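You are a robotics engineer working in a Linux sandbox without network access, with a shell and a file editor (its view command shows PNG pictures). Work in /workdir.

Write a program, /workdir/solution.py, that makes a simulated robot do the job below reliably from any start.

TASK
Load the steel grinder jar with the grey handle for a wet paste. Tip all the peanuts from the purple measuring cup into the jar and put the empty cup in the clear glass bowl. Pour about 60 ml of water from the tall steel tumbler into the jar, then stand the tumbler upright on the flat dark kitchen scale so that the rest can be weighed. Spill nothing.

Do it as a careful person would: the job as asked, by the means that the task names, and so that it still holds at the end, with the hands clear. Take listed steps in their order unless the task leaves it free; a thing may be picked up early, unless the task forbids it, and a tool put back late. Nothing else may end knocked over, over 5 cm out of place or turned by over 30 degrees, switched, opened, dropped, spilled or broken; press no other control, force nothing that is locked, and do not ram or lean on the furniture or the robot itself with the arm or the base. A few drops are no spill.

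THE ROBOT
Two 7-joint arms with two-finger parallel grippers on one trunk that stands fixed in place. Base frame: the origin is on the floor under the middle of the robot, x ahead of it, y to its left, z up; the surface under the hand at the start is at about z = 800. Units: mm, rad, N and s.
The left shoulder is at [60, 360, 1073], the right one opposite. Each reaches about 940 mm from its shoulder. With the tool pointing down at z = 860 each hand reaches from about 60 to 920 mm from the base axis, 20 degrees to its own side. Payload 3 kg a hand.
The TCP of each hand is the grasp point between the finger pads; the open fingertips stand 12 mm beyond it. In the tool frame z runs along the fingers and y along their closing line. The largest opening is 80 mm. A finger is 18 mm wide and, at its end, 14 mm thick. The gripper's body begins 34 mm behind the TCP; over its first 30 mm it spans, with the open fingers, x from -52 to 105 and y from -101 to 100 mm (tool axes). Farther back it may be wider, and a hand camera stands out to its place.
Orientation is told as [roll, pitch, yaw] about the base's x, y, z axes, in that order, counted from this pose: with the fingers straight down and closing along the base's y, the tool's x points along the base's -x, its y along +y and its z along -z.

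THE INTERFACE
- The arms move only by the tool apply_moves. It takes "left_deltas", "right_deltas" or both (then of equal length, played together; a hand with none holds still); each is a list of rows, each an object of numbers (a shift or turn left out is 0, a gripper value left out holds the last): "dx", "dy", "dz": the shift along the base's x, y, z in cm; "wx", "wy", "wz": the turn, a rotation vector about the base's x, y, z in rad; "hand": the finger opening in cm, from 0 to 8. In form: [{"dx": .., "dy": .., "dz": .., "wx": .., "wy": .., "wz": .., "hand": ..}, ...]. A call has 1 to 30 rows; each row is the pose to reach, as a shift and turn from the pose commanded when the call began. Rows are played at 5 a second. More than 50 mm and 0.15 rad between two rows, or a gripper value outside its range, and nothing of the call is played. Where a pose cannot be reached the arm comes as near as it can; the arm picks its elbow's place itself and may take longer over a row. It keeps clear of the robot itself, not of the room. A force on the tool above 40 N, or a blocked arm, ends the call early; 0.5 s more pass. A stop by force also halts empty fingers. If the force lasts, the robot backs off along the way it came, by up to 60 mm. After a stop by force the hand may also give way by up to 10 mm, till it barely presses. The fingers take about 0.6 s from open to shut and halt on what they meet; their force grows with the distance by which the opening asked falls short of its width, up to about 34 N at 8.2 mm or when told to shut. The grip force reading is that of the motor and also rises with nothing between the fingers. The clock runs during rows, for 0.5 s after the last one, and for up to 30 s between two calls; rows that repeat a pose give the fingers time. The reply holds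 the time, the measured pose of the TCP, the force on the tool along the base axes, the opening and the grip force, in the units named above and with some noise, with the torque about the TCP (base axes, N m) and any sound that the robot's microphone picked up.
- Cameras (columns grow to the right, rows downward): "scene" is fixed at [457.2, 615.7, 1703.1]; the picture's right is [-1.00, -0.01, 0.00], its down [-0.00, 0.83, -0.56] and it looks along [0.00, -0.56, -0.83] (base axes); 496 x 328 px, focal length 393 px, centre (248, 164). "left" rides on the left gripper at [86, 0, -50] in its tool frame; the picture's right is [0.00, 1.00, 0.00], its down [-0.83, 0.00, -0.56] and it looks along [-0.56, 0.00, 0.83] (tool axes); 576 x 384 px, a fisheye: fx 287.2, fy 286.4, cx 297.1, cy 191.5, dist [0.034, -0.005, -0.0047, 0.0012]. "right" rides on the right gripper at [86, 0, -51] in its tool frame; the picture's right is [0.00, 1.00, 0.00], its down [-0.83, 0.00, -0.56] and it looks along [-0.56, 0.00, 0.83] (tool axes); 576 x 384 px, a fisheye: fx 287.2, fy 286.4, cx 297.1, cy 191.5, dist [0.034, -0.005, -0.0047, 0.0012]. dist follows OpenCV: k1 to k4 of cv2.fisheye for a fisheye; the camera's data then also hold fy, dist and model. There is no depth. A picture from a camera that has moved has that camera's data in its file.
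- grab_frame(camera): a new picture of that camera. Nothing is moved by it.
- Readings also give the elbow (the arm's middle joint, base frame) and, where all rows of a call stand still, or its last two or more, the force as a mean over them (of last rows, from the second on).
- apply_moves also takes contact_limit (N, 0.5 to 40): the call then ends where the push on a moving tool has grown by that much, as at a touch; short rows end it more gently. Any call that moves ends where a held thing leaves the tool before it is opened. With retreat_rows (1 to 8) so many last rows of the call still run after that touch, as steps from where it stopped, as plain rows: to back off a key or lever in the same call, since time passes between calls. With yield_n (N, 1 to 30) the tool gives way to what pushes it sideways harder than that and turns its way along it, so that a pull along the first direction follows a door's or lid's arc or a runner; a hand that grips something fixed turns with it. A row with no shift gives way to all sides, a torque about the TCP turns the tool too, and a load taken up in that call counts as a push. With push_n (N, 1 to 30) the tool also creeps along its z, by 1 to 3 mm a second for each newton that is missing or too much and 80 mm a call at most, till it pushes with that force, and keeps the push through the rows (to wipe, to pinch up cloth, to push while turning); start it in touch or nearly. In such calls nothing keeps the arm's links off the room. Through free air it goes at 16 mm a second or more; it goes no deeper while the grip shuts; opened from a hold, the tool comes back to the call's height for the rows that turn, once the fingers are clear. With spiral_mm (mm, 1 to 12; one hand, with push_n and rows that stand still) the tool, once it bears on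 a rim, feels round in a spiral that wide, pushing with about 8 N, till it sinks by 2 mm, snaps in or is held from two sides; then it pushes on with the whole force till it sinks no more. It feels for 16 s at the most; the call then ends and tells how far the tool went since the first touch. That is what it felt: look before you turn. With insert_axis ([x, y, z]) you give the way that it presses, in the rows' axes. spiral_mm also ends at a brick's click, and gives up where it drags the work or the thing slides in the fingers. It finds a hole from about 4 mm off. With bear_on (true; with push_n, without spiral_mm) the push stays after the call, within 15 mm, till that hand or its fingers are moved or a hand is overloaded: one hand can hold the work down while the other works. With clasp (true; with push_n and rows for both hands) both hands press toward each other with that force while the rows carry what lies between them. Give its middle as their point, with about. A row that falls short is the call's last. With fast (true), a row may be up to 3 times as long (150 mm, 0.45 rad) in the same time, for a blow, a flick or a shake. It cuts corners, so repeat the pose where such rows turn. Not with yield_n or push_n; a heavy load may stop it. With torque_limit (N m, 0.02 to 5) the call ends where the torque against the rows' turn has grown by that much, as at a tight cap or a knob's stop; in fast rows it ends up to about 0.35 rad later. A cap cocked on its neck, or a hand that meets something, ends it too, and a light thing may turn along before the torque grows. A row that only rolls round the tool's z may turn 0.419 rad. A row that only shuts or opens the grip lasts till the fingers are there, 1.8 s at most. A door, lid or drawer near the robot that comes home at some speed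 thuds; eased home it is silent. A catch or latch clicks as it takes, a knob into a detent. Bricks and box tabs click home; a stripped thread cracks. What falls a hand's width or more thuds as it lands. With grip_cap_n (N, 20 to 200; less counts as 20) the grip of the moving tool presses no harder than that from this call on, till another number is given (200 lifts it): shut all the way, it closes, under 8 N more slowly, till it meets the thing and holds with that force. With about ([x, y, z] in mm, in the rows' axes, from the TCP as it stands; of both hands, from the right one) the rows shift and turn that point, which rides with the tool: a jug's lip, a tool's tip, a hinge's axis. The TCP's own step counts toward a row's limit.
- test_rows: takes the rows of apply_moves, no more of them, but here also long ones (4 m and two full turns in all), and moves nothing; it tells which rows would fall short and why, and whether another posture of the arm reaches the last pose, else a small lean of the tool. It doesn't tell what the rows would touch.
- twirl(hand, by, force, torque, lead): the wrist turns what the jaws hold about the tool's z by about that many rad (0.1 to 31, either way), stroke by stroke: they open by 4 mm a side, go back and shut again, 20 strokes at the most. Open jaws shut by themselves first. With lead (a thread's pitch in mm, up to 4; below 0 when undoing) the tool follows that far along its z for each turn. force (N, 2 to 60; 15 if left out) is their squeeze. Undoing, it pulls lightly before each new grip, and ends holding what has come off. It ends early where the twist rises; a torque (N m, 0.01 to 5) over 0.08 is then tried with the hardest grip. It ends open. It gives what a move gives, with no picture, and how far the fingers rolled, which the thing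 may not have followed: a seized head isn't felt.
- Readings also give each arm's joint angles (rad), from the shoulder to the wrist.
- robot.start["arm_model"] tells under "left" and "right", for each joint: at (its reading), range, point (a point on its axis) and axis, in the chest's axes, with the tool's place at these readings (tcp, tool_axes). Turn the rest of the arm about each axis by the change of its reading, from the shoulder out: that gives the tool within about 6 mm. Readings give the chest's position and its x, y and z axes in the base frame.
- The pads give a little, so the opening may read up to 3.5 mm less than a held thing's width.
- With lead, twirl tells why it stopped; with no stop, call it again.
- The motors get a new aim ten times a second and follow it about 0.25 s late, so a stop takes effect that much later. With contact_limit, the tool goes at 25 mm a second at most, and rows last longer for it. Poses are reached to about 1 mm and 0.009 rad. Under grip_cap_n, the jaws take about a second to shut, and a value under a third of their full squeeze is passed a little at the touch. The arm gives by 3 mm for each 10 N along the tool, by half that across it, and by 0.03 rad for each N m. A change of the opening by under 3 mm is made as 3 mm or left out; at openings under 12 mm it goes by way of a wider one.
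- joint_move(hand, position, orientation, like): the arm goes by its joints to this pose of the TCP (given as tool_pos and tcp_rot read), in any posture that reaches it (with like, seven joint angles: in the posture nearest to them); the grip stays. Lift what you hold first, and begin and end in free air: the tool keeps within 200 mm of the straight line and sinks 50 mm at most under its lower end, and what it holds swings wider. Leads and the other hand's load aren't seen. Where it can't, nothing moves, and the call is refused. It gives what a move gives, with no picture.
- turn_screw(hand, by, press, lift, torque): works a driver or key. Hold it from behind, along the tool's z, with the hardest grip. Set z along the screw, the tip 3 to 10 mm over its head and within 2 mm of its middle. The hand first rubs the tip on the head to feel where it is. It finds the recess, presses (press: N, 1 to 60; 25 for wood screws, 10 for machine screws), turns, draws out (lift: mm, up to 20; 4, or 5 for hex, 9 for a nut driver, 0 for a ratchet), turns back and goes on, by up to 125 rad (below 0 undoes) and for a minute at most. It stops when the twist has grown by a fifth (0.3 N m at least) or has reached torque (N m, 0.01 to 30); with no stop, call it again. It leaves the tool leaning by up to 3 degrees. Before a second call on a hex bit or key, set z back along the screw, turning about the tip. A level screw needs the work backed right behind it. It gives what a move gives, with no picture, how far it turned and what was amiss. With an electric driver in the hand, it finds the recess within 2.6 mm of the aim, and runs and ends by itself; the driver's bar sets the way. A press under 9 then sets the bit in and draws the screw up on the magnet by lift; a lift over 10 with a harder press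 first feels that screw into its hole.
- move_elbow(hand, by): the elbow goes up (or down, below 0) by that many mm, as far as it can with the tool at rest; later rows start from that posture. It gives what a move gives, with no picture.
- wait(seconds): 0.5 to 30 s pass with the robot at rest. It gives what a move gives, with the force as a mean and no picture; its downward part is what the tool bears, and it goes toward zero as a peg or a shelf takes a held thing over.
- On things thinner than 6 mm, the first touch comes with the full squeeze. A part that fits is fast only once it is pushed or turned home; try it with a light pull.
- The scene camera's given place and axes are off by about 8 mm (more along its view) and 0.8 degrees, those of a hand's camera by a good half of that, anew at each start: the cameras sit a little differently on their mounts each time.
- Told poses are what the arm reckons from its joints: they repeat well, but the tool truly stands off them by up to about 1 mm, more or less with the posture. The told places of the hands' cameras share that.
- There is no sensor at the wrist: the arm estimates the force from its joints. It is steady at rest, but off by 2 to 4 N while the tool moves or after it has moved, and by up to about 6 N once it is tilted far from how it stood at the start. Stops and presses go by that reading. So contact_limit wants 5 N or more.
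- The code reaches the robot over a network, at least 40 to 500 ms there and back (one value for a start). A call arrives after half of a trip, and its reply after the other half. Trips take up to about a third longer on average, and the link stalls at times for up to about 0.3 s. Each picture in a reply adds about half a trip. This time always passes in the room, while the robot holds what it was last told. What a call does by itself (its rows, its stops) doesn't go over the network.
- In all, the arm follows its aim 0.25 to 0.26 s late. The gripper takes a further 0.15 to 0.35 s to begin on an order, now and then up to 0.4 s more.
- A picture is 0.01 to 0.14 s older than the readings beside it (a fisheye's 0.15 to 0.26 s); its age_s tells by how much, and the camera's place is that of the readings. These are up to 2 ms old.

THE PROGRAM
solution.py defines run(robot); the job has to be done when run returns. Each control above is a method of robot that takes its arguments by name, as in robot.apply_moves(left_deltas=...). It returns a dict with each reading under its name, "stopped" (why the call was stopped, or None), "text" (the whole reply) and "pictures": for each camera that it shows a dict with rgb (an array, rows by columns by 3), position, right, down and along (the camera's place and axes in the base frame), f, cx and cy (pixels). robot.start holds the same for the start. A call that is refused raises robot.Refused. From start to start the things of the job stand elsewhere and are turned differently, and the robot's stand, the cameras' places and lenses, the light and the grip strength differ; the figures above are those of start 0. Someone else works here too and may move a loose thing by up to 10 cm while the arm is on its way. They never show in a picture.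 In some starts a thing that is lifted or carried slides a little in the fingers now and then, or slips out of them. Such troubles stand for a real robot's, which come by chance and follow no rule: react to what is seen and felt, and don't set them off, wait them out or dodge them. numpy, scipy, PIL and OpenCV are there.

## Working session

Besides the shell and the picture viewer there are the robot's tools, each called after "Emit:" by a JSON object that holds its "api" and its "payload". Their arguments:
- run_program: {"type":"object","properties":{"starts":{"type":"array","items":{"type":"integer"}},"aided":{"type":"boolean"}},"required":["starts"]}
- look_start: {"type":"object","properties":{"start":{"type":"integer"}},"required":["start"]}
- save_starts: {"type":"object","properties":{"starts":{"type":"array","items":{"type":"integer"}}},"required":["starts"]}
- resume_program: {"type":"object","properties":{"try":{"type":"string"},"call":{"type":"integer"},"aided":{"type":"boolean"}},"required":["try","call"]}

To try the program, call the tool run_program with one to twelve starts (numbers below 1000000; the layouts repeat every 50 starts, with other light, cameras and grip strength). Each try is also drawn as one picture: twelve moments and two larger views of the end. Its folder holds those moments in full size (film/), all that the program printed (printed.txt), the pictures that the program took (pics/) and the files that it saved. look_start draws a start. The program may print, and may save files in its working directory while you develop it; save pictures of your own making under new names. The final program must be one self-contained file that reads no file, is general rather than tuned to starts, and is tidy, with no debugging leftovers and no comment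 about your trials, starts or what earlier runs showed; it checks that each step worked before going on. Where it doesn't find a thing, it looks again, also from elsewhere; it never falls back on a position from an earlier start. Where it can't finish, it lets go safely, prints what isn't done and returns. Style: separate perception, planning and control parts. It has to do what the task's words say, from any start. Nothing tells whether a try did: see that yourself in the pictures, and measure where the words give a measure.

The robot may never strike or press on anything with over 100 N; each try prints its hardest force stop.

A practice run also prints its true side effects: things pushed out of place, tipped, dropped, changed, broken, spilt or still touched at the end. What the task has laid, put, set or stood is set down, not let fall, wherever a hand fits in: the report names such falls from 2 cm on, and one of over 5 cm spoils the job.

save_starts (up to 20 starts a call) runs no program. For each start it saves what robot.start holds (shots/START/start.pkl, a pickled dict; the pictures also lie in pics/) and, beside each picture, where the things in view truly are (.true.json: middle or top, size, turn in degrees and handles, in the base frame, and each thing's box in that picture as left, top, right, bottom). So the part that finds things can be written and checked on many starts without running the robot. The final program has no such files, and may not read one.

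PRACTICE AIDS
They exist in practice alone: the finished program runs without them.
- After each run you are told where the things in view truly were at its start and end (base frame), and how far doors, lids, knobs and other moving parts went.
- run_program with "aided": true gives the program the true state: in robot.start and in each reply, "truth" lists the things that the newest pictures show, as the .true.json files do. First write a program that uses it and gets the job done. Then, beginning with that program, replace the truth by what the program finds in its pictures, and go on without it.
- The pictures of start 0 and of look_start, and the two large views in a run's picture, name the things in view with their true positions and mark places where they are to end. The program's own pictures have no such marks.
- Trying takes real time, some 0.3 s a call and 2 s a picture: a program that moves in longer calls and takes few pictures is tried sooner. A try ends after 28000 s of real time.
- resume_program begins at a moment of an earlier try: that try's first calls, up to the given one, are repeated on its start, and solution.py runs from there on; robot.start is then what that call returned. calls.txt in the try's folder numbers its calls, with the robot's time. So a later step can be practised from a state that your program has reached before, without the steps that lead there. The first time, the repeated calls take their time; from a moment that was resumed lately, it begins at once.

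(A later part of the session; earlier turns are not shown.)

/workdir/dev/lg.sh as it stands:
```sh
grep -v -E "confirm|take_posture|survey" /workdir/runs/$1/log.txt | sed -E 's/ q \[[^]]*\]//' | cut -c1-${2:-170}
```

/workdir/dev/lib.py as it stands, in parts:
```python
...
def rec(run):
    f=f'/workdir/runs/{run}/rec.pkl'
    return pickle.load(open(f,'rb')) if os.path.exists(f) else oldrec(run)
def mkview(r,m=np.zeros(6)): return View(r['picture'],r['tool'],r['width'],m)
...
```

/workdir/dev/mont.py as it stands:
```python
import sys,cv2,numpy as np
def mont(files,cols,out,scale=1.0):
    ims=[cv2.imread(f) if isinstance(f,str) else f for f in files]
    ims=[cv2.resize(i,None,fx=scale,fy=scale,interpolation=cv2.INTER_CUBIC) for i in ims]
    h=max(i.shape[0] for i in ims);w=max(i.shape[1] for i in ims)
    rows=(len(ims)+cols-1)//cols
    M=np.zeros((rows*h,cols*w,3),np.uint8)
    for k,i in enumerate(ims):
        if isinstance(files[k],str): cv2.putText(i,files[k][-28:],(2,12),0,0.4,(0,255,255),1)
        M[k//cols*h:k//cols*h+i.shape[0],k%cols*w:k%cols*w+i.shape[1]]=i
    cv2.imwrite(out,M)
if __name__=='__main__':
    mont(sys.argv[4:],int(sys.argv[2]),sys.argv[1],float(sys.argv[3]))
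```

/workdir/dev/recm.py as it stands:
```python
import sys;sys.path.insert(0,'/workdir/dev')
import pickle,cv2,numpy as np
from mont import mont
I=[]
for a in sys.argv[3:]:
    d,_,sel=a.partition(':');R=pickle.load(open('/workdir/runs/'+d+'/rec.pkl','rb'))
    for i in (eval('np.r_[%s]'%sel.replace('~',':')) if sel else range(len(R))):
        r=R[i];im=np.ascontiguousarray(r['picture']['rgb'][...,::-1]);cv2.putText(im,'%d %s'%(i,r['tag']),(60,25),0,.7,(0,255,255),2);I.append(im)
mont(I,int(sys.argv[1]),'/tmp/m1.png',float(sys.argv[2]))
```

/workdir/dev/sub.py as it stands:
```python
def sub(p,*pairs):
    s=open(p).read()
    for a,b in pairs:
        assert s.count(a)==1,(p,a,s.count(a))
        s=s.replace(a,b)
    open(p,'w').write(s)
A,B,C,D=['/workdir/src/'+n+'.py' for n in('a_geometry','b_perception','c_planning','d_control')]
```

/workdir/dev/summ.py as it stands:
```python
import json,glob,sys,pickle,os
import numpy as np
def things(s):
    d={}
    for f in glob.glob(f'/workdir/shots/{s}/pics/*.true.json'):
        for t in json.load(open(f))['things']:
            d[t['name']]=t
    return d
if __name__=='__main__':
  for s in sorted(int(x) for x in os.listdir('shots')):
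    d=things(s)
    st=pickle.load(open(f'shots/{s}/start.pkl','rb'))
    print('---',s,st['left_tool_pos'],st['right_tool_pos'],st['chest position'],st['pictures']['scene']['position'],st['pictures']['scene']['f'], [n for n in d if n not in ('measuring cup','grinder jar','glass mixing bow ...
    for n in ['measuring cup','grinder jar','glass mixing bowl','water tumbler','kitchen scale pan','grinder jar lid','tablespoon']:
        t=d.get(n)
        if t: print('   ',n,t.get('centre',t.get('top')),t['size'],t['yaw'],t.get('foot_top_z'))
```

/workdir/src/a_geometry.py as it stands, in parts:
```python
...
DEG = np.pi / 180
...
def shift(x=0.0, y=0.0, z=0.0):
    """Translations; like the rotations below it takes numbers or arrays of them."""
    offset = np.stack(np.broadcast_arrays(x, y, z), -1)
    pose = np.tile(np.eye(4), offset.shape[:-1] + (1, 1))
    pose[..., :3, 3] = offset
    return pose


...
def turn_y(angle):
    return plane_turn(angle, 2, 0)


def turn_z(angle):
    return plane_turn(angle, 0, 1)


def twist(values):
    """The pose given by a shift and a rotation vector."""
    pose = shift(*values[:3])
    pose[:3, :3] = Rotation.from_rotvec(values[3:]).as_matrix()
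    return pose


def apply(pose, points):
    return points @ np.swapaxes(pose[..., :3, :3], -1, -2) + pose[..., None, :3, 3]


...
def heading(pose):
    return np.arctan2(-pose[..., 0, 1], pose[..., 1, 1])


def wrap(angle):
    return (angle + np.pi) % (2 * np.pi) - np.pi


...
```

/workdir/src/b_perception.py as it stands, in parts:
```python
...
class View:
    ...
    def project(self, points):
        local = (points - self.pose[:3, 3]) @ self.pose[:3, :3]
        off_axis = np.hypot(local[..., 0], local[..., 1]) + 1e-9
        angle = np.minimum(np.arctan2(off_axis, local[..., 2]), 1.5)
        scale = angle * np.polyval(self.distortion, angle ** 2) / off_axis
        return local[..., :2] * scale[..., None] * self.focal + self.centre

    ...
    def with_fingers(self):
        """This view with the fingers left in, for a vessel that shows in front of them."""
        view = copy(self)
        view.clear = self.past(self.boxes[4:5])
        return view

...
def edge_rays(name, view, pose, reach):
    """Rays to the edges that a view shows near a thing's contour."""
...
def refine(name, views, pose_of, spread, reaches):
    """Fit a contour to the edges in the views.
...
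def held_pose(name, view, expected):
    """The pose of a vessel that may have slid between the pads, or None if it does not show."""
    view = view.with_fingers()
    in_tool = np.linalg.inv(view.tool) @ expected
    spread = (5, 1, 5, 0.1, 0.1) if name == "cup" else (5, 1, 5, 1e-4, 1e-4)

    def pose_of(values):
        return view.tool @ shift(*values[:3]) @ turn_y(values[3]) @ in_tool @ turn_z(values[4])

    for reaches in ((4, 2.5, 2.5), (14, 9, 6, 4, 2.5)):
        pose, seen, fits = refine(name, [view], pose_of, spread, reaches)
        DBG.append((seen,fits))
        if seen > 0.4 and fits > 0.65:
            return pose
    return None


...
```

Emit:
{"api": "run_program", "payload": {"starts": [0,1,4,5,7,14,16,18], "aided": true}}

```text
start 0: the program ran to its end; ended at 249 s after 126 calls; force stops 0; side effects: none; picture: runs/019_start0/film.png
truly, at the start (base frame, mm): measuring cup middle [368.0, -65.0, 817.0], turned -12.0 degrees; grinder jar middle [699.0, 158.0, 856.0], turned 90.0 degrees; glass mixing bowl middle [373.0, -328.0, 844.0], turned 163.0 degrees; water tumbler middle [550.0, -82.0, 848.0], turned 16.0 degrees; kitchen scale pan top [428.0, 300.0, 818.0], turned -90.0 degrees; lid latch middle [699.0, 85.0, 904.0], slid to 0.0 (shut 0.0, open 9.0); coconut slice middle [679.0, -139.0, 811.0], turned -102.0 degrees; tablespoon middle [671.0, -195.0, 809.0], turned -101.0 degrees; coconut slice middle [690.0, -139.0, 808.0], turned -101.0 degrees; coconut slice middle [674.0, -128.0, 806.0], turned -101.0 degrees; jar spindle middle [699.0, 181.0, 831.0], turned to -0.0 degrees (shut 0.0, open 360.0); grinder jar lid middle [645.0, 335.0, 823.0], turned -90.0 degrees
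truly, at the end (base frame, mm): measuring cup middle [359.0, -316.0, 825.0], turned 172.0 degrees; grinder jar middle [699.0, 158.0, 856.0], turned 90.0 degrees; glass mixing bowl middle [373.0, -328.0, 844.0], turned 163.0 degrees; water tumbler middle [421.0, 301.0, 866.0], turned 60.0 degrees; kitchen scale pan top [428.0, 300.0, 818.0], turned -90.0 degrees
truly, parts that move: lid latch slides from 0 (shut) to 9 (open) mm: 0 at the start, 0 to 0 on the way, 0 at the end; jar spindle turns from 0 (shut) to 360 (open) degrees: -0 at the start, -0.1 to -0 on the way, -0.1 at the end; kitchen scale tare button slides from 0 (shut) to 2 (open) mm: -0 at the start, -0 to -0 on the way, -0 at the end; pulse button slides from 0 (shut) to 4 (open) mm: -0 at the start, -0 to -0 on the way, -0 at the end; speed dial turns from 0 (shut) to 135 (open) degrees: 0 at the start, 0 to 0 on the way, 0 at the end
Poured 61 ml of water.
The job is done.

start 1: the program ran to its end; ended at 433 s after 188 calls; force stops 0; side effects: none; picture: runs/019_start1/film.png
truly, at the start (base frame, mm): measuring cup middle [384.0, 9.0, 817.0], turned -100.0 degrees; grinder jar middle [716.0, 128.0, 856.0], turned -48.0 degrees; glass mixing bowl middle [378.0, -222.0, 844.0], turned 4.0 degrees; water tumbler middle [545.0, 99.0, 848.0], turned 101.0 degrees; kitchen scale pan top [428.0, 350.0, 818.0], turned -90.0 degrees; lid latch middle [667.0, 182.0, 904.0], slid to 0.0 (shut 0.0, open 9.0)
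truly, at the end (base frame, mm): measuring cup middle [393.0, -216.0, 824.0], turned 51.0 degrees; grinder jar middle [716.0, 128.0, 856.0], turned -48.0 degrees; glass mixing bowl middle [378.0, -222.0, 844.0], turned 4.0 degrees; water tumbler middle [430.0, 349.0, 866.0], turned 133.0 degrees; kitchen scale pan top [428.0, 350.0, 818.0], turned -90.0 degrees
truly, parts that move: lid latch slides from 0 (shut) to 9 (open) mm: 0 at the start, 0 to 0 on the way, 0 at the end; jar spindle turns from 0 (shut) to 360 (open) degrees: -0 at the start, -0.1 to -0 on the way, -0.1 at the end; pulse button slides from 0 (shut) to 4 (open) mm: -0 at the start, -0 to -0 on the way, -0 at the end; kitchen scale tare button slides from 0 (shut) to 2 (open) mm: -0 at the start, -0 to -0 on the way, -0 at the end; speed dial turns from 0 (shut) to 135 (open) degrees: 0 at the start, 0 to 0 on the way, 0 at the end
Trying anew: the cup has slid.
Trying anew: the cup does not show in the fingers.
Trying anew: the cup does not show in the fingers.
Trying anew: the cup does not show in the fingers.
Poured 60 ml of water.
The job is done.

start 4: the program ran to its end; ended at 344 s after 164 calls; force stops 0; side effects: none; picture: runs/019_start4/film.png
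truly, at the start (base frame, mm): measuring cup middle [408.0, -16.0, 817.0], turned -59.0 degrees; grinder jar middle [710.0, 126.0, 856.0], turned 137.0 degrees; glass mixing bowl middle [399.0, -455.0, 844.0], turned 118.0 degrees; water tumbler middle [580.0, -97.0, 848.0], turned -95.0 degrees; kitchen scale pan top [428.0, 300.0, 818.0], turned -90.0 degrees; tablespoon middle [671.0, -195.0, 809.0], turned -101.0 degrees; kitchen scale middle [410.0, 300.0, 809.0], turned -90.0 degrees; coconut slice middle [679.0, -139.0, 811.0], turned -102.0 degrees; coconut slice middle [690.0, -139.0, 808.0], turned -101.0 degrees; coconut slice middle [674.0, -128.0, 806.0], turned -101.0 degrees; kitchen scale tare button middle [324.0, 245.0, 819.0], slid to -0.0 (shut 0.0, open 2.0); lid latch middle [763.0, 77.0, 904.0], slid to 0.0 (shut 0.0, open 9.0); jar spindle middle [693.0, 142.0, 831.0], turned to -0.0 degrees (shut 0.0, open 360.0); grinder jar lid middle [645.0, 335.0, 823.0], turned -90.0 degrees
truly, at the end (base frame, mm): measuring cup middle [412.0, -465.0, 825.0], turned -8.0 degrees; grinder jar middle [710.0, 126.0, 856.0], turned 137.0 degrees; glass mixing bowl middle [399.0, -455.0, 844.0], turned 118.0 degrees; water tumbler middle [424.0, 299.0, 866.0], turned -28.0 degrees; kitchen scale pan top [428.0, 300.0, 818.0], turned -90.0 degrees
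truly, parts that move: kitchen scale tare button slides from 0 (shut) to 2 (open) mm: -0 at the start, -0 to -0 on the way, -0 at the end; lid latch slides from 0 (shut) to 9 (open) mm: 0 at the start, 0 to 0 on the way, 0 at the end; jar spindle turns from 0 (shut) to 360 (open) degrees: -0 at the start, -0.1 to -0 on the way, -0.1 at the end; pulse button slides from 0 (shut) to 4 (open) mm: -0 at the start, -0 to -0 on the way, -0 at the end; speed dial turns from 0 (shut) to 135 (open) degrees: 0 at the start, 0 to 0 on the way, 0 at the end
Trying anew: the cup does not show in the fingers.
Poured 68 ml of water.
The job is done.

start 5: the program ran to its end; ended at 276 s after 140 calls; force stops 0; side effects: none; picture: runs/019_start5/film.png
truly, at the start (base frame, mm): measuring cup middle [513.0, -121.0, 817.0], turned -93.0 degrees; grinder jar middle [819.0, 192.0, 856.0], turned 22.0 degrees; glass mixing bowl middle [406.0, -327.0, 844.0], turned -97.0 degrees; water tumbler middle [438.0, 93.0, 848.0], turned -125.0 degrees; kitchen scale pan top [478.0, 350.0, 818.0], turned -90.0 degrees; tablespoon middle [721.0, -145.0, 809.0], turned -101.0 degrees; lid latch middle [751.0, 165.0, 904.0], slid to 0.0 (shut 0.0, open 9.0); coconut slice middle [729.0, -89.0, 811.0], turned -102.0 degrees; coconut slice middle [740.0, -90.0, 808.0], turned -101.0 degrees; coconut slice middle [724.0, -78.0, 806.0], turned -101.0 degrees
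truly, at the end (base frame, mm): measuring cup middle [400.0, -310.0, 826.0], turned 143.0 degrees; grinder jar middle [819.0, 192.0, 856.0], turned 22.0 degrees; glass mixing bowl middle [406.0, -327.0, 844.0], turned -97.0 degrees; water tumbler middle [479.0, 348.0, 866.0], turned -107.0 degrees
truly, parts that move: lid latch slides from 0 (shut) to 9 (open) mm: 0 at the start, 0 to 0 on the way, 0 at the end; jar spindle turns from 0 (shut) to 360 (open) degrees: -0 at the start, -0 to -0 on the way, -0 at the end; kitchen scale tare button slides from 0 (shut) to 2 (open) mm: -0 at the start, -0 to -0 on the way, -0 at the end; pulse button slides from 0 (shut) to 4 (open) mm: -0 at the start, -0 to -0 on the way, -0 at the end; speed dial turns from 0 (shut) to 135 (open) degrees: 0 at the start, 0 to 0 on the way, 0 at the end
Trying anew: there are still peanuts in the cup.
Poured 58 ml of water.
The job is done.

start 7: the program ran to its end; ended at 492 s after 242 calls; force stops 0; side effects: none; picture: runs/019_start7/film.png
truly, at the start (base frame, mm): measuring cup middle [394.0, -13.0, 817.0], turned 114.0 degrees; grinder jar middle [671.0, -26.0, 856.0], turned -70.0 degrees; glass mixing bowl middle [340.0, -234.0, 844.0], turned 175.0 degrees; water tumbler middle [597.0, 164.0, 848.0], turned -166.0 degrees; kitchen scale pan top [428.0, 250.0, 818.0], turned -90.0 degrees; lid latch middle [646.0, 43.0, 904.0], slid to 0.0 (shut 0.0, open 9.0)
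truly, at the end (base frame, mm): measuring cup middle [361.0, -226.0, 828.0], turned -19.0 degrees; grinder jar middle [671.0, -26.0, 856.0], turned -70.0 degrees; glass mixing bowl middle [340.0, -234.0, 844.0], turned 175.0 degrees; water tumbler middle [420.0, 247.0, 866.0], turned -151.0 degrees; kitchen scale pan top [428.0, 250.0, 818.0], turned -90.0 degrees
truly, parts that move: lid latch slides from 0 (shut) to 9 (open) mm: 0 at the start, 0 to 0 on the way, 0 at the end; jar spindle turns from 0 (shut) to 360 (open) degrees: -0 at the start, -0.1 to -0 on the way, -0.1 at the end; kitchen scale tare button slides from 0 (shut) to 2 (open) mm: -0 at the start, -0 to -0 on the way, -0 at the end; pulse button slides from 0 (shut) to 4 (open) mm: -0 at the start, -0 to -0 on the way, -0 at the end; drive coupler turns from 0 (shut) to 360 (open) degrees: -0 at the start, -0 to -0 on the way, -0 at the end; speed dial turns from 0 (shut) to 135 (open) degrees: 0 at the start, 0 to 0 on the way, 0 at the end
Trying anew: the cup does not show in the fingers.
Trying anew: the cup does not show in the fingers.
Trying anew: the cup does not show in the fingers.
Trying anew: the cup does not show in the fingers.
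Trying anew: the cup is no longer under the hand.
Trying anew: the cup has been moved.
Trying anew: the left arm was stopped.
The cup has slipped out of the fingers.
Trying anew: the cup does not show in the fingers.
Trying anew: the cup has slid.
Poured 59 ml of water.
The job is done.

start 14: the program ran to its end; ended at 258 s after 126 calls; force stops 0; side effects: none; picture: runs/019_start14/film.png
truly, at the start (base frame, mm): measuring cup middle [364.0, -33.0, 817.0], turned 109.0 degrees; grinder jar middle [684.0, 62.0, 856.0], turned -9.0 degrees; glass mixing bowl middle [349.0, -300.0, 844.0], turned 10.0 degrees; water tumbler middle [368.0, 137.0, 848.0], turned 145.0 degrees; kitchen scale pan top [428.0, 300.0, 818.0], turned -90.0 degrees; lid latch middle [612.0, 74.0, 904.0], slid to 0.0 (shut 0.0, open 9.0); grinder jar lid middle [645.0, 335.0, 823.0], turned -90.0 degrees
truly, at the end (base frame, mm): measuring cup middle [340.0, -289.0, 823.0], turned 146.0 degrees; grinder jar middle [684.0, 62.0, 856.0], turned -9.0 degrees; glass mixing bowl middle [349.0, -300.0, 844.0], turned 10.0 degrees; water tumbler middle [430.0, 300.0, 866.0], turned 161.0 degrees; kitchen scale pan top [428.0, 300.0, 818.0], turned -90.0 degrees
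truly, parts that move: lid latch slides from 0 (shut) to 9 (open) mm: 0 at the start, 0 to 0 on the way, 0 at the end; jar spindle turns from 0 (shut) to 360 (open) degrees: -0 at the start, -0.1 to -0 on the way, -0.1 at the end; kitchen scale tare button slides from 0 (shut) to 2 (open) mm: -0 at the start, -0 to -0 on the way, -0 at the end; pulse button slides from 0 (shut) to 4 (open) mm: -0 at the start, -0 to -0 on the way, -0 at the end; drive coupler turns from 0 (shut) to 360 (open) degrees: -0 at the start, -0 to -0 on the way, -0 at the end; speed dial turns from 0 (shut) to 135 (open) degrees: 0 at the start, 0 to 0 on the way, 0 at the end
Poured 57 ml of water.
The job is done.

start 16: the program ran to its end; ended at 248 s after 126 calls; force stops 0; side effects: none; picture: runs/019_start16/film.png
truly, at the start (base frame, mm): measuring cup middle [524.0, -84.0, 817.0], turned 167.0 degrees; grinder jar middle [730.0, 92.0, 856.0], turned -176.0 degrees; glass mixing bowl middle [359.0, -389.0, 844.0], turned -6.0 degrees; water tumbler middle [466.0, 128.0, 848.0], turned -176.0 degrees; kitchen scale pan top [428.0, 300.0, 818.0], turned -90.0 degrees; kitchen scale middle [410.0, 300.0, 809.0], turned -90.0 degrees
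truly, at the end (base frame, mm): measuring cup middle [350.0, -376.0, 824.0], turned 97.0 degrees; grinder jar middle [730.0, 92.0, 856.0], turned -176.0 degrees; glass mixing bowl middle [359.0, -389.0, 844.0], turned -6.0 degrees; water tumbler middle [431.0, 301.0, 866.0], turned -177.0 degrees
truly, parts that move: lid latch slides from 0 (shut) to 9 (open) mm: 0 at the start, 0 to 0 on the way, 0 at the end; jar spindle turns from 0 (shut) to 360 (open) degrees: -0 at the start, -0 to -0 on the way, 0 at the end; kitchen scale tare button slides from 0 (shut) to 2 (open) mm: -0 at the start, -0 to -0 on the way, -0 at the end; pulse button slides from 0 (shut) to 4 (open) mm: -0 at the start, -0 to -0 on the way, -0 at the end; drive coupler turns from 0 (shut) to 360 (open) degrees: -0 at the start, -0 to -0 on the way, -0 at the end; speed dial turns from 0 (shut) to 135 (open) degrees: 0 at the start, 0 to 0 on the way, 0 at the end
Poured 59 ml of water.
The job is done.

start 18: the program ran to its end; ended at 281 s after 147 calls; force stops 0; side effects: none; picture: runs/019_start18/film.png
truly, at the start (base frame, mm): measuring cup middle [465.0, -22.0, 817.0], turned -55.0 degrees; grinder jar middle [735.0, 134.0, 856.0], turned 6.0 degrees; glass mixing bowl middle [352.0, -335.0, 844.0], turned -91.0 degrees; water tumbler middle [599.0, -17.0, 848.0], turned -86.0 degrees; kitchen scale pan top [428.0, 300.0, 818.0], turned -90.0 degrees; lid latch middle [663.0, 126.0, 904.0], slid to 0.0 (shut 0.0, open 9.0); grinder jar lid middle [645.0, 335.0, 823.0], turned -90.0 degrees; pulse button middle [790.0, 431.0, 874.0], slid to -0.0 (shut 0.0, open 4.0); drive coupler middle [890.0, 470.0, 954.0], turned to -0.0 degrees (shut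 0.0, open 360.0); speed dial middle [785.0, 485.0, 868.0], turned to 0.0 degrees (shut 0.0, open 135.0); steel bowl middle [615.0, 500.0, 828.0], turned -90.0 degrees; kitchen scale middle [410.0, 300.0, 809.0], turned -90.0 degrees; jar spindle middle [758.0, 137.0, 831.0], turned to -0.0 degrees (shut 0.0, open 360.0); mixer grinder middle [888.0, 470.0, 876.0], turned -90.0 degrees
truly, at the end (base frame, mm): measuring cup middle [341.0, -327.0, 823.0], turned 153.0 degrees; grinder jar middle [735.0, 134.0, 856.0], turned 6.0 degrees; glass mixing bowl middle [352.0, -335.0, 844.0], turned -91.0 degrees; water tumbler middle [429.0, 300.0, 866.0], turned -27.0 degrees; kitchen scale pan top [428.0, 300.0, 818.0], turned -90.0 degrees
truly, parts that move: lid latch slides from 0 (shut) to 9 (open) mm: 0 at the start, 0 to 0 on the way, 0 at the end; pulse button slides from 0 (shut) to 4 (open) mm: -0 at the start, -0 to -0 on the way, -0 at the end; drive coupler turns from 0 (shut) to 360 (open) degrees: -0 at the start, -0 to -0 on the way, -0 at the end; speed dial turns from 0 (shut) to 135 (open) degrees: 0 at the start, 0 to 0 on the way, 0 at the end; jar spindle turns from 0 (shut) to 360 (open) degrees: -0 at the start, -0 to -0 on the way, 0 at the end; kitchen scale tare button slides from 0 (shut) to 2 (open) mm: -0 at the start, -0 to -0 on the way, -0 at the end
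Trying anew: there are still peanuts in the cup.
Poured 57 ml of water.
The job is done.
```

```bash
cd /workdir; python3 dev/sp.py 019
```

```text
019_start0 ['120. 0. 100. 0.', '45. 0. 0. 0.'] ['155.73', '94.95'] [(1, 560, 311, 76), (2, 79, 314, 52), (2, 71, 190, 42), (1, 113, 301, 53), (0, 79, 343, 51)]
019_start1 ['255. 0. 0. 0.', '240. 20. 0. 16.', '240. 20. 0. 16.', '240. 20. 0. 16.', '240. 0. 0. 0.', '60. 0. 0. 0.'] ['155.12', '94.77'] [(2, 478, 306, 208), (0, 564, 6, 41), (2, 570, 9, 46), (2, 146, 25, 112), (1, 446, 375, 64)]
019_start14 ['105. 20. 100. 16.', '60. 0. 0. 0.'] ['155.52', '98.68'] [(1, 106, 311, 75), (2, 570, 8, 45), (0, 436, 113, 33), (2, 370, 9, 48), (0, 130, 376, 41)]
019_start16 ['120. 0. 100. 0.', '60. 0. 0. 0.'] ['156.49', '97.19'] [(1, 469, 283, 140), (0, 405, 5, 124), (1, 328, 247, 46), (0, 103, 98, 83), (0, 327, 79, 34)]
019_start18 ['120. 20. 100. 16.', '120. 20. 100. 16.', '75. 0. 0. 0.'] ['156.19', '99.07'] [(0, 351, 372, 127), (1, 174, 10, 114), (0, 121, 133, 37), (0, 212, 62, 58), (1, 97, 155, 49)]
019_start4 ['120. 0. 100. 0.', '60. 0. 0. 0.'] ['156.37', '104.24', '88.10'] [(0, 434, 14, 186), (0, 341, 370, 124), (1, 111, 303, 66), (1, 111, 203, 102), (0, 120, 10, 106)]
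019_start5 ['105. 0. 100. 0.', '105. 0. 100. 0.', '75. 20. 0. 0.'] ['155.24', '97.50'] [(1, 569, 9, 71), (1, 52, 229, 74), (1, 531, 3, 36), (0, 73, 139, 47), (0, 69, 283, 28)]
019_start7 [' 255. 0. -100. 0.', '60. 0. 0. 0.'] ['158.16', '99.21'] [(2, 560, 376, 122), (1, 569, 375, 82), (1, 356, 224, 49), (0, 353, 56, 46), (2, 349, 354, 44)]
```

View /tmp/m1.png

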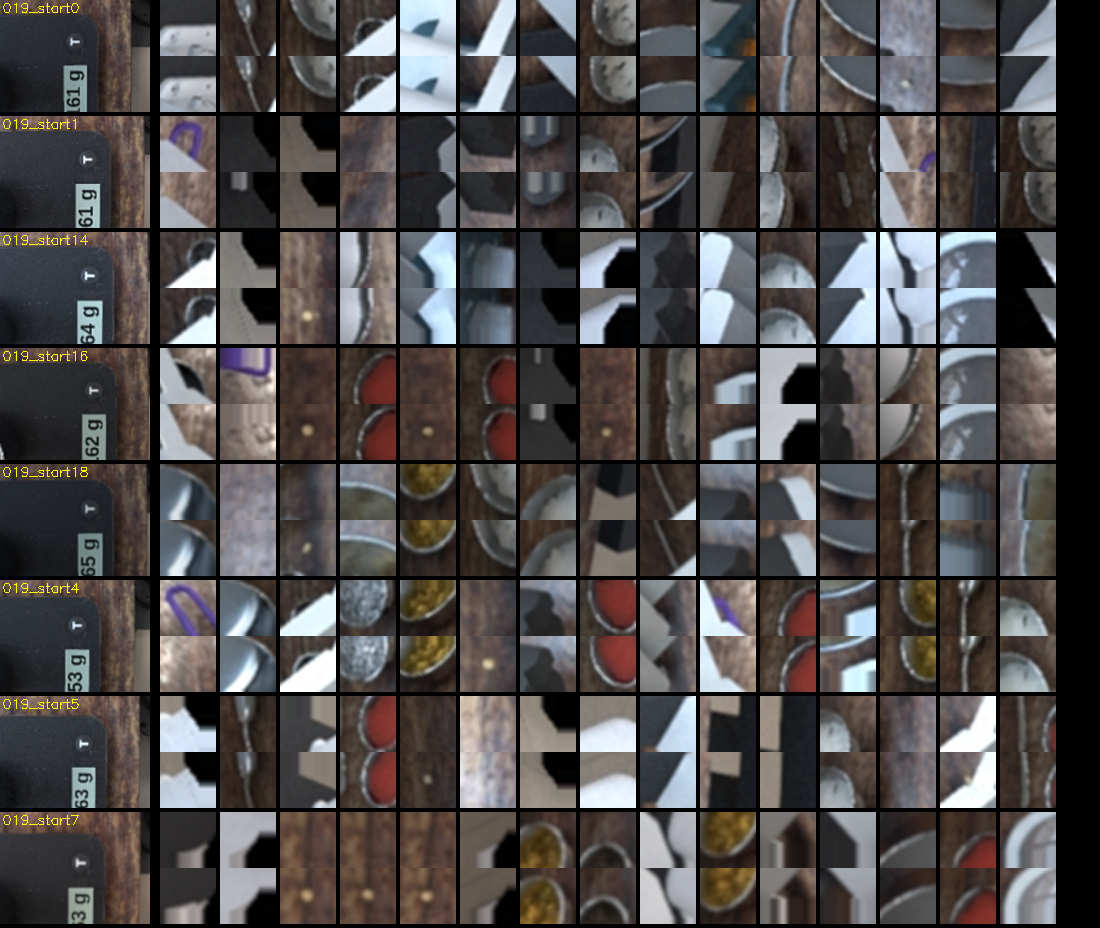

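```bash
cd /workdir && for s in 1 4 7; do grep -B1 "held_pose \['cup'\] None" runs/019_start$s/log.txt | grep -v "^--" | cut -c1-110 | head -6; done; for s in 5 18; do grep -E -B2 "peanuts_show \[\] True" runs/019_start$s/log.txt | cut -c1-110; done; grep -B1 "held_pose \['cup'\] <" runs/019_start1/log.txt | head -5 | cut -c1-150
```

```text
 126.1 PIC 9 ['take_stock'] ([779.0, 165.0, 959.0], 40.0, 5)
 126.1 held_pose ['cup'] None ((0.50, 0.62), (0.50, 0.64)) 
 133.1 PIC 10 ['take_stock'] ([779.0, 165.0, 959.0], 40.0, 5)
 133.1 held_pose ['cup'] None ((0.50, 0.64), (0.50, 0.62)) 
 140.5 PIC 11 ['take_stock'] ([779.0, 165.0, 959.0], 40.0, 5)
 140.5 held_pose ['cup'] None ((0.50, 0.64), (0.50, 0.64)) 
 151.6 PIC 12 ['take_stock', 'put_back'] ([424.0, -3.0, 956.0], -23.0, 6)
 151.6 held_pose ['cup'] None ((0.55, 0.64), (0.55, 0.64)) 
 159.8 PIC 13 ['set_down', 'put_away'] ([370.0, -239.0, 897.0], 39.0, 25)
 159.8 held_pose ['cup'] None ((0.51, 0.59), (0.51, 0.59)) 
 172.2 PIC 15 ['set_down', 'put_away'] ([368.0, -246.0, 896.0], 24.0, 23)
 172.2 held_pose ['cup'] None ((0.51, 0.63), (0.50, 0.64)) 
 179.2 PIC 16 ['take_stock', 'put_away'] ([376.0, -247.0, 960.0], 24.0, 7)
 179.2 held_pose ['cup'] None ((0.51, 0.63), (0.51, 0.63)) 
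 128.8 PIC 11 ['pour_peanuts'] ([767.0, 197.0, 934.0], -177.0, 2)
 128.8 held_pose ['cup'] <803.3 197.9 918.3 yaw 6.6 tilt -1.1> ((0.50, 0.89)) rel <-1.9 -0.7 1.0 yaw 1.6 tilt 
 128.8 peanuts_show [] True (374) 
 112.2   tilt<pour_peanuts l [756.2, 144.1, 943.6] w 55.5 F [-0.8, 1.1, -1.6] q [-0.78  1.14  1.16  1.8   1.46
 113.4 PIC 10 ['pour_peanuts'] ([744.0, 138.0, 981.0], 160.0, 116)
 113.4 peanuts_show [] True (320) 
 116.9   pour_peanuts l [755.7, 144.3, 943.8] w 55.5 F [-1.3, -1.1, -2.0] q [-0.78  1.14  1.16  1.8   1.47  0.
 118.1 PIC 11 ['pour_peanuts'] ([744.0, 138.0, 982.0], 160.0, 116)
 118.1 peanuts_show [] True (192) 
 121.7   pour_peanuts l [755.7, 144.4, 944.1] w 55.5 F [-0.7, -0.2, -2.0] q [-0.79  1.15  1.18  1.8   1.45  0.
 123.0 PIC 12 ['pour_peanuts'] ([744.0, 138.0, 982.0], 160.0, 116)
 123.0 peanuts_show [] True (206) 
--
 137.5 PIC 13 ['pour_peanuts'] ([687.0, 126.0, 951.0], -180.0, 0)
 137.5 held_pose ['cup'] <723.6 126.5 933.7 yaw 0.4 tilt 0.1> ((0.50, 0.83)) rel <-0.4 -0.4 -0.2 yaw 0.1 tilt 
 137.5 peanuts_show [] True (150) 
 118.1 PIC 8 ['take_stock'] ([761.0, 182.0, 956.0], 64.0, 7)
 118.1 held_pose ['cup'] <743.5 149.6 939.5 yaw -116.1 tilt -4.0> ((0.50, 0.68)) rel <-1.1 0.2 -0.5 yaw -10.8 tilt -4.4>
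--
 283.8 PIC 22 ['take_stock'] ([770.0, 177.0, 957.0], 59.0, 0)
 283.8 held_pose ['cup'] <751.8 146.9 940.1 yaw -124.8 tilt 0.2> ((0.50, 0.89)) rel <-1.7 -0.7 0.3 yaw -4.9 tilt 0.3>
```

```bash
cd /workdir && python3 dev/recm.py 3 0.85 019_start1:8,9 019_start4:13 019_start5:10,11,14 019_start18:10,12,13; sh dev/lg.sh 019_start1 130 | sed -n '18,30p';  sh dev/lg.sh 019_start18 130 | grep -A22 "PIC 14"
```

```text
 116.7    l [743.2, 148.4, 972.8] w 55.4 F [-1.5, -2.3, 0.4] 
 118.1 PIC 8 ['take_stock'] ([761.0, 182.0, 956.0], 64.0, 7)
 118.1 held_pose ['cup'] <743.5 149.6 939.5 yaw -116.1 tilt -4.0> ((0.50, 0.68)) rel <-1.1 0.2 -0.5 yaw -10.8 tilt -4.4>
 120.1   recover l [742.9, 148.3, 972.7] w 55.4 F [-2.5, -1.0, -0.2] 
 120.1 route ['left'] Route 4.0 [240.  20.   0.  16.] [ 0.32  0.88 -0.26  1.01  0.66  1.6   0.92] () 
 124.7    l [748.3, 139.9, 972.4] w 55.4 F [-0.8, -0.3, -1.3] 
 126.1 PIC 9 ['take_stock'] ([779.0, 165.0, 959.0], 40.0, 5)
 126.1 held_pose ['cup'] None ((0.50, 0.62), (0.50, 0.64)) 
 128.0   recover l [748.2, 140.0, 972.9] w 55.4 F [-1.1, -0.3, -1.0] 
 128.0 route ['left'] Route 4.0 [240.  20.   0.  16.] [ 0.32  0.88 -0.25  1.01  0.65  1.6   0.92] () 
 131.6    l [748.2, 140.0, 972.9] w 55.4 F [-1.1, -0.2, -1.0] 
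 133.1 PIC 10 ['take_stock'] ([779.0, 165.0, 959.0], 40.0, 5)
 133.1 held_pose ['cup'] None ((0.50, 0.64), (0.50, 0.62)) 
 143.8 PIC 14 ['take_stock'] ([687.0, 125.0, 957.0], -180.0, 0)
 143.8 held_pose ['cup'] <723.5 126.1 939.8 yaw 0.5 tilt 0.7> ((0.50, 0.83)) rel <-1.2 -0.5 -0.1 yaw 0.2 tilt 0.6>
 149.9   tilt<pour_peanuts l [772.7, 116.0, 960.2] w 55.5 F [-0.7, 0.2, -1.3] 
 151.1 PIC 15 ['check_before_flow', 'pour_peanuts'] ([779.0, 80.0, 976.0], -90.0, 50)
 151.1 held_pose ['cup'] <786.4 94.3 938.2 yaw 108.9 tilt 49.2> ((0.51, 0.78)) rel <0.8 -1.1 -0.6 yaw 3.7 tilt -0.8>
 157.2   tilt<pour_peanuts l [754.5, 143.8, 944.0] w 55.5 F [-0.3, 0.2, -3.3] 
 158.5 PIC 16 ['pour_peanuts'] ([741.0, 137.0, 981.0], 164.0, 117)
 158.5 peanuts_show [] False (0) 
 162.8   tilt<pour_peanuts l [763.2, 109.0, 965.0] w 55.2 F [0.2, 0.6, -1.3] 
 167.1   tilt<pour_peanuts l [724.7, 128.2, 967.8] w 54.9 F [-0.7, 0.4, -1.3] 
 168.3 PIC 17 ['pour_peanuts'] ([687.0, 127.0, 951.0], -179.0, 3)
 168.3 held_pose ['cup'] <723.8 128.0 933.9 yaw 0.6 tilt -1.1> ((0.51, 0.70)) rel <-1.2 1.3 -0.2 yaw 0.3 tilt -1.1>
 168.3 peanuts_show [] False (0) 
 169.6    l [724.7, 128.2, 973.9] w 54.9 F [-1.1, 0.1, -1.4] 
 169.6 route ['left'] Route 0.7 <375.9 -315.1 817.9 yaw -60.8 tilt 18.1> [ 0.73  0.59  0.48  1.69 -0.77  0.58 -2.25] () 
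 175.8    l [377.2, -314.9, 973.3] w 54.8 F [0.7, 1.9, -2.0] 
 177.0 PIC 18 ['take_stock', 'put_away'] ([358.0, -284.0, 955.0], 120.0, 7)
 177.0 held_pose ['cup'] <375.9 -314.0 940.5 yaw -59.7 tilt -2.3> ((0.51, 0.72)) rel <-1.3 0.2 0.4 yaw 1.2 tilt -2.4>
 179.5   set_down<put_away l [379.5, -327.3, 894.9] w 54.9 F [0.3, 0.6, -1.6] 
 180.8 PIC 19 ['set_down', 'put_away'] ([360.0, -293.0, 887.0], 121.0, 12)
 180.8 held_pose ['cup'] <376.8 -317.4 863.3 yaw -59.4 tilt 15.6> ((0.51, 0.72)) rel <-0.4 0.5 -0.0 yaw 1.7 tilt -3.0>
 182.7   set_down<put_away l [380.4, -326.7, 863.9] w 54.9 F [-0.1, 0.4, 3.4] 
 184.8   feel<set_down<put_away l [380.3, -327.6, 850.4] w 54.9 F [0.4, -1.8, 0.2] 
```

View /tmp/m1.png

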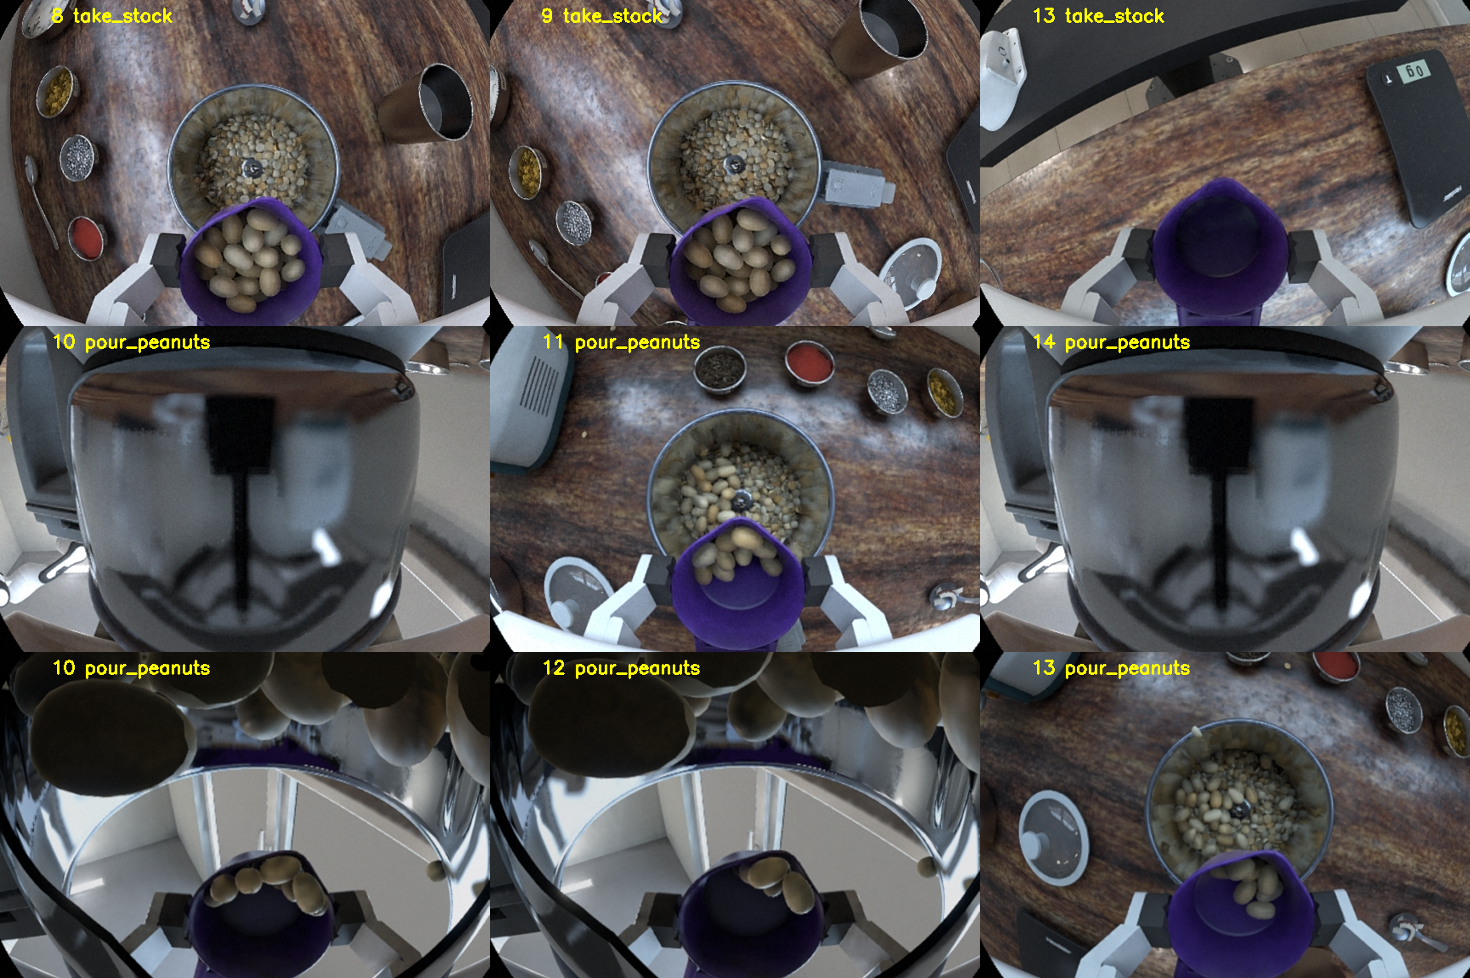

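```bash
cd /workdir && python3 - <<'EOF'
import sys;sys.path.insert(0,'dev')
from sub import *
sub(B,('''spread = (5, 1, 5, 0.1, 0.1) if name == "cup" else (5, 1, 5, 1e-4, 1e-4)''','''spread = (5, 1, 5) + (0.1 if name == "cup" else 1e-4,) * 3'''),
('''shift(*values[:3]) @ turn_y(values[3]) @ in_tool @ turn_z(values[4])''','''twist(values) @ in_tool'''))
EOF
cat > dev/t25.py <<'EOF'
from lib import *
ims=[]
for run,i in (('019_start1',8),('019_start4',13),('019_start7',13),('019_start18',18),('019_start18',14),('019_start0',9)):
    r=rec(run)[i];v=mkview(r,r['mount']);exp=r['tool']@np.linalg.inv(r['grip'])
    in_tool=np.linalg.inv(r['grip']);vf=v.with_fingers()
    pose,seen,fits=refine('cup',[vf],lambda x:v.tool@twist(x)@in_tool,(5,1,5,.1,.1,.1),(4,2.5,2.5))
    t=r['truth']['measuring cup'];print(run,i,round(seen,2),round(fits,2),apply(pose,np.array([[-35.7,0,17.3]]))[0]-t['centre'],round(wrap(heading(pose)-(t['yaw']+180)*DEG)/DEG),round(np.arccos(pose[2,2])/DEG),t['tilt'])
    im=cv2.resize(np.asarray(r['picture']['rgb'],np.uint8)[184:384,190:410,::-1],None,fx=2.2,fy=2.2,interpolation=cv2.INTER_CUBIC)
    e=edge_rays('cup',vf,pose,2.5)
    for P,c in((v.project(apply(pose,e[0])),(0,255,0)),(v.project(e[2]+e[3]),(0,0,255))):
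        for p in P: cv2.circle(im,tuple(((p-[190,184]+.5)*2.2).astype(int).tolist()),2,c,-1)
    ims.append(im)
cv2.imwrite('/tmp/m1.png',np.vstack([np.hstack(ims[:3]),np.hstack(ims[3:])]))
EOF
python3 dev/t25.py; grep -B1 "held_pose \['cup'\] None" runs/019_start4/log.txt | cut -c1-100
```

```text
019_start1 8 0.5 0.83 [-1.02  2.32  1.58] 2 6 7
019_start4 13 0.54 0.86 [ 1.09 -0.68  0.36] 0 7 6
019_start7 13 0.5 0.81 [-2.09  2.49 -1.96] 3 24 25
019_start18 18 0.51 0.74 [-0.67  1.25  1.76] 0 2 7
019_start18 14 0.5 0.83 [0.82 1.09 1.09] 0 1 0
019_start0 9 0.51 0.8 [-0.6   0.36 -1.68] 4 49 49
 151.6 PIC 12 ['take_stock', 'put_back'] ([424.0, -3.0, 956.0], -23.0, 6)
 151.6 held_pose ['cup'] None ((0.55, 0.64), (0.55, 0.64)) 
```

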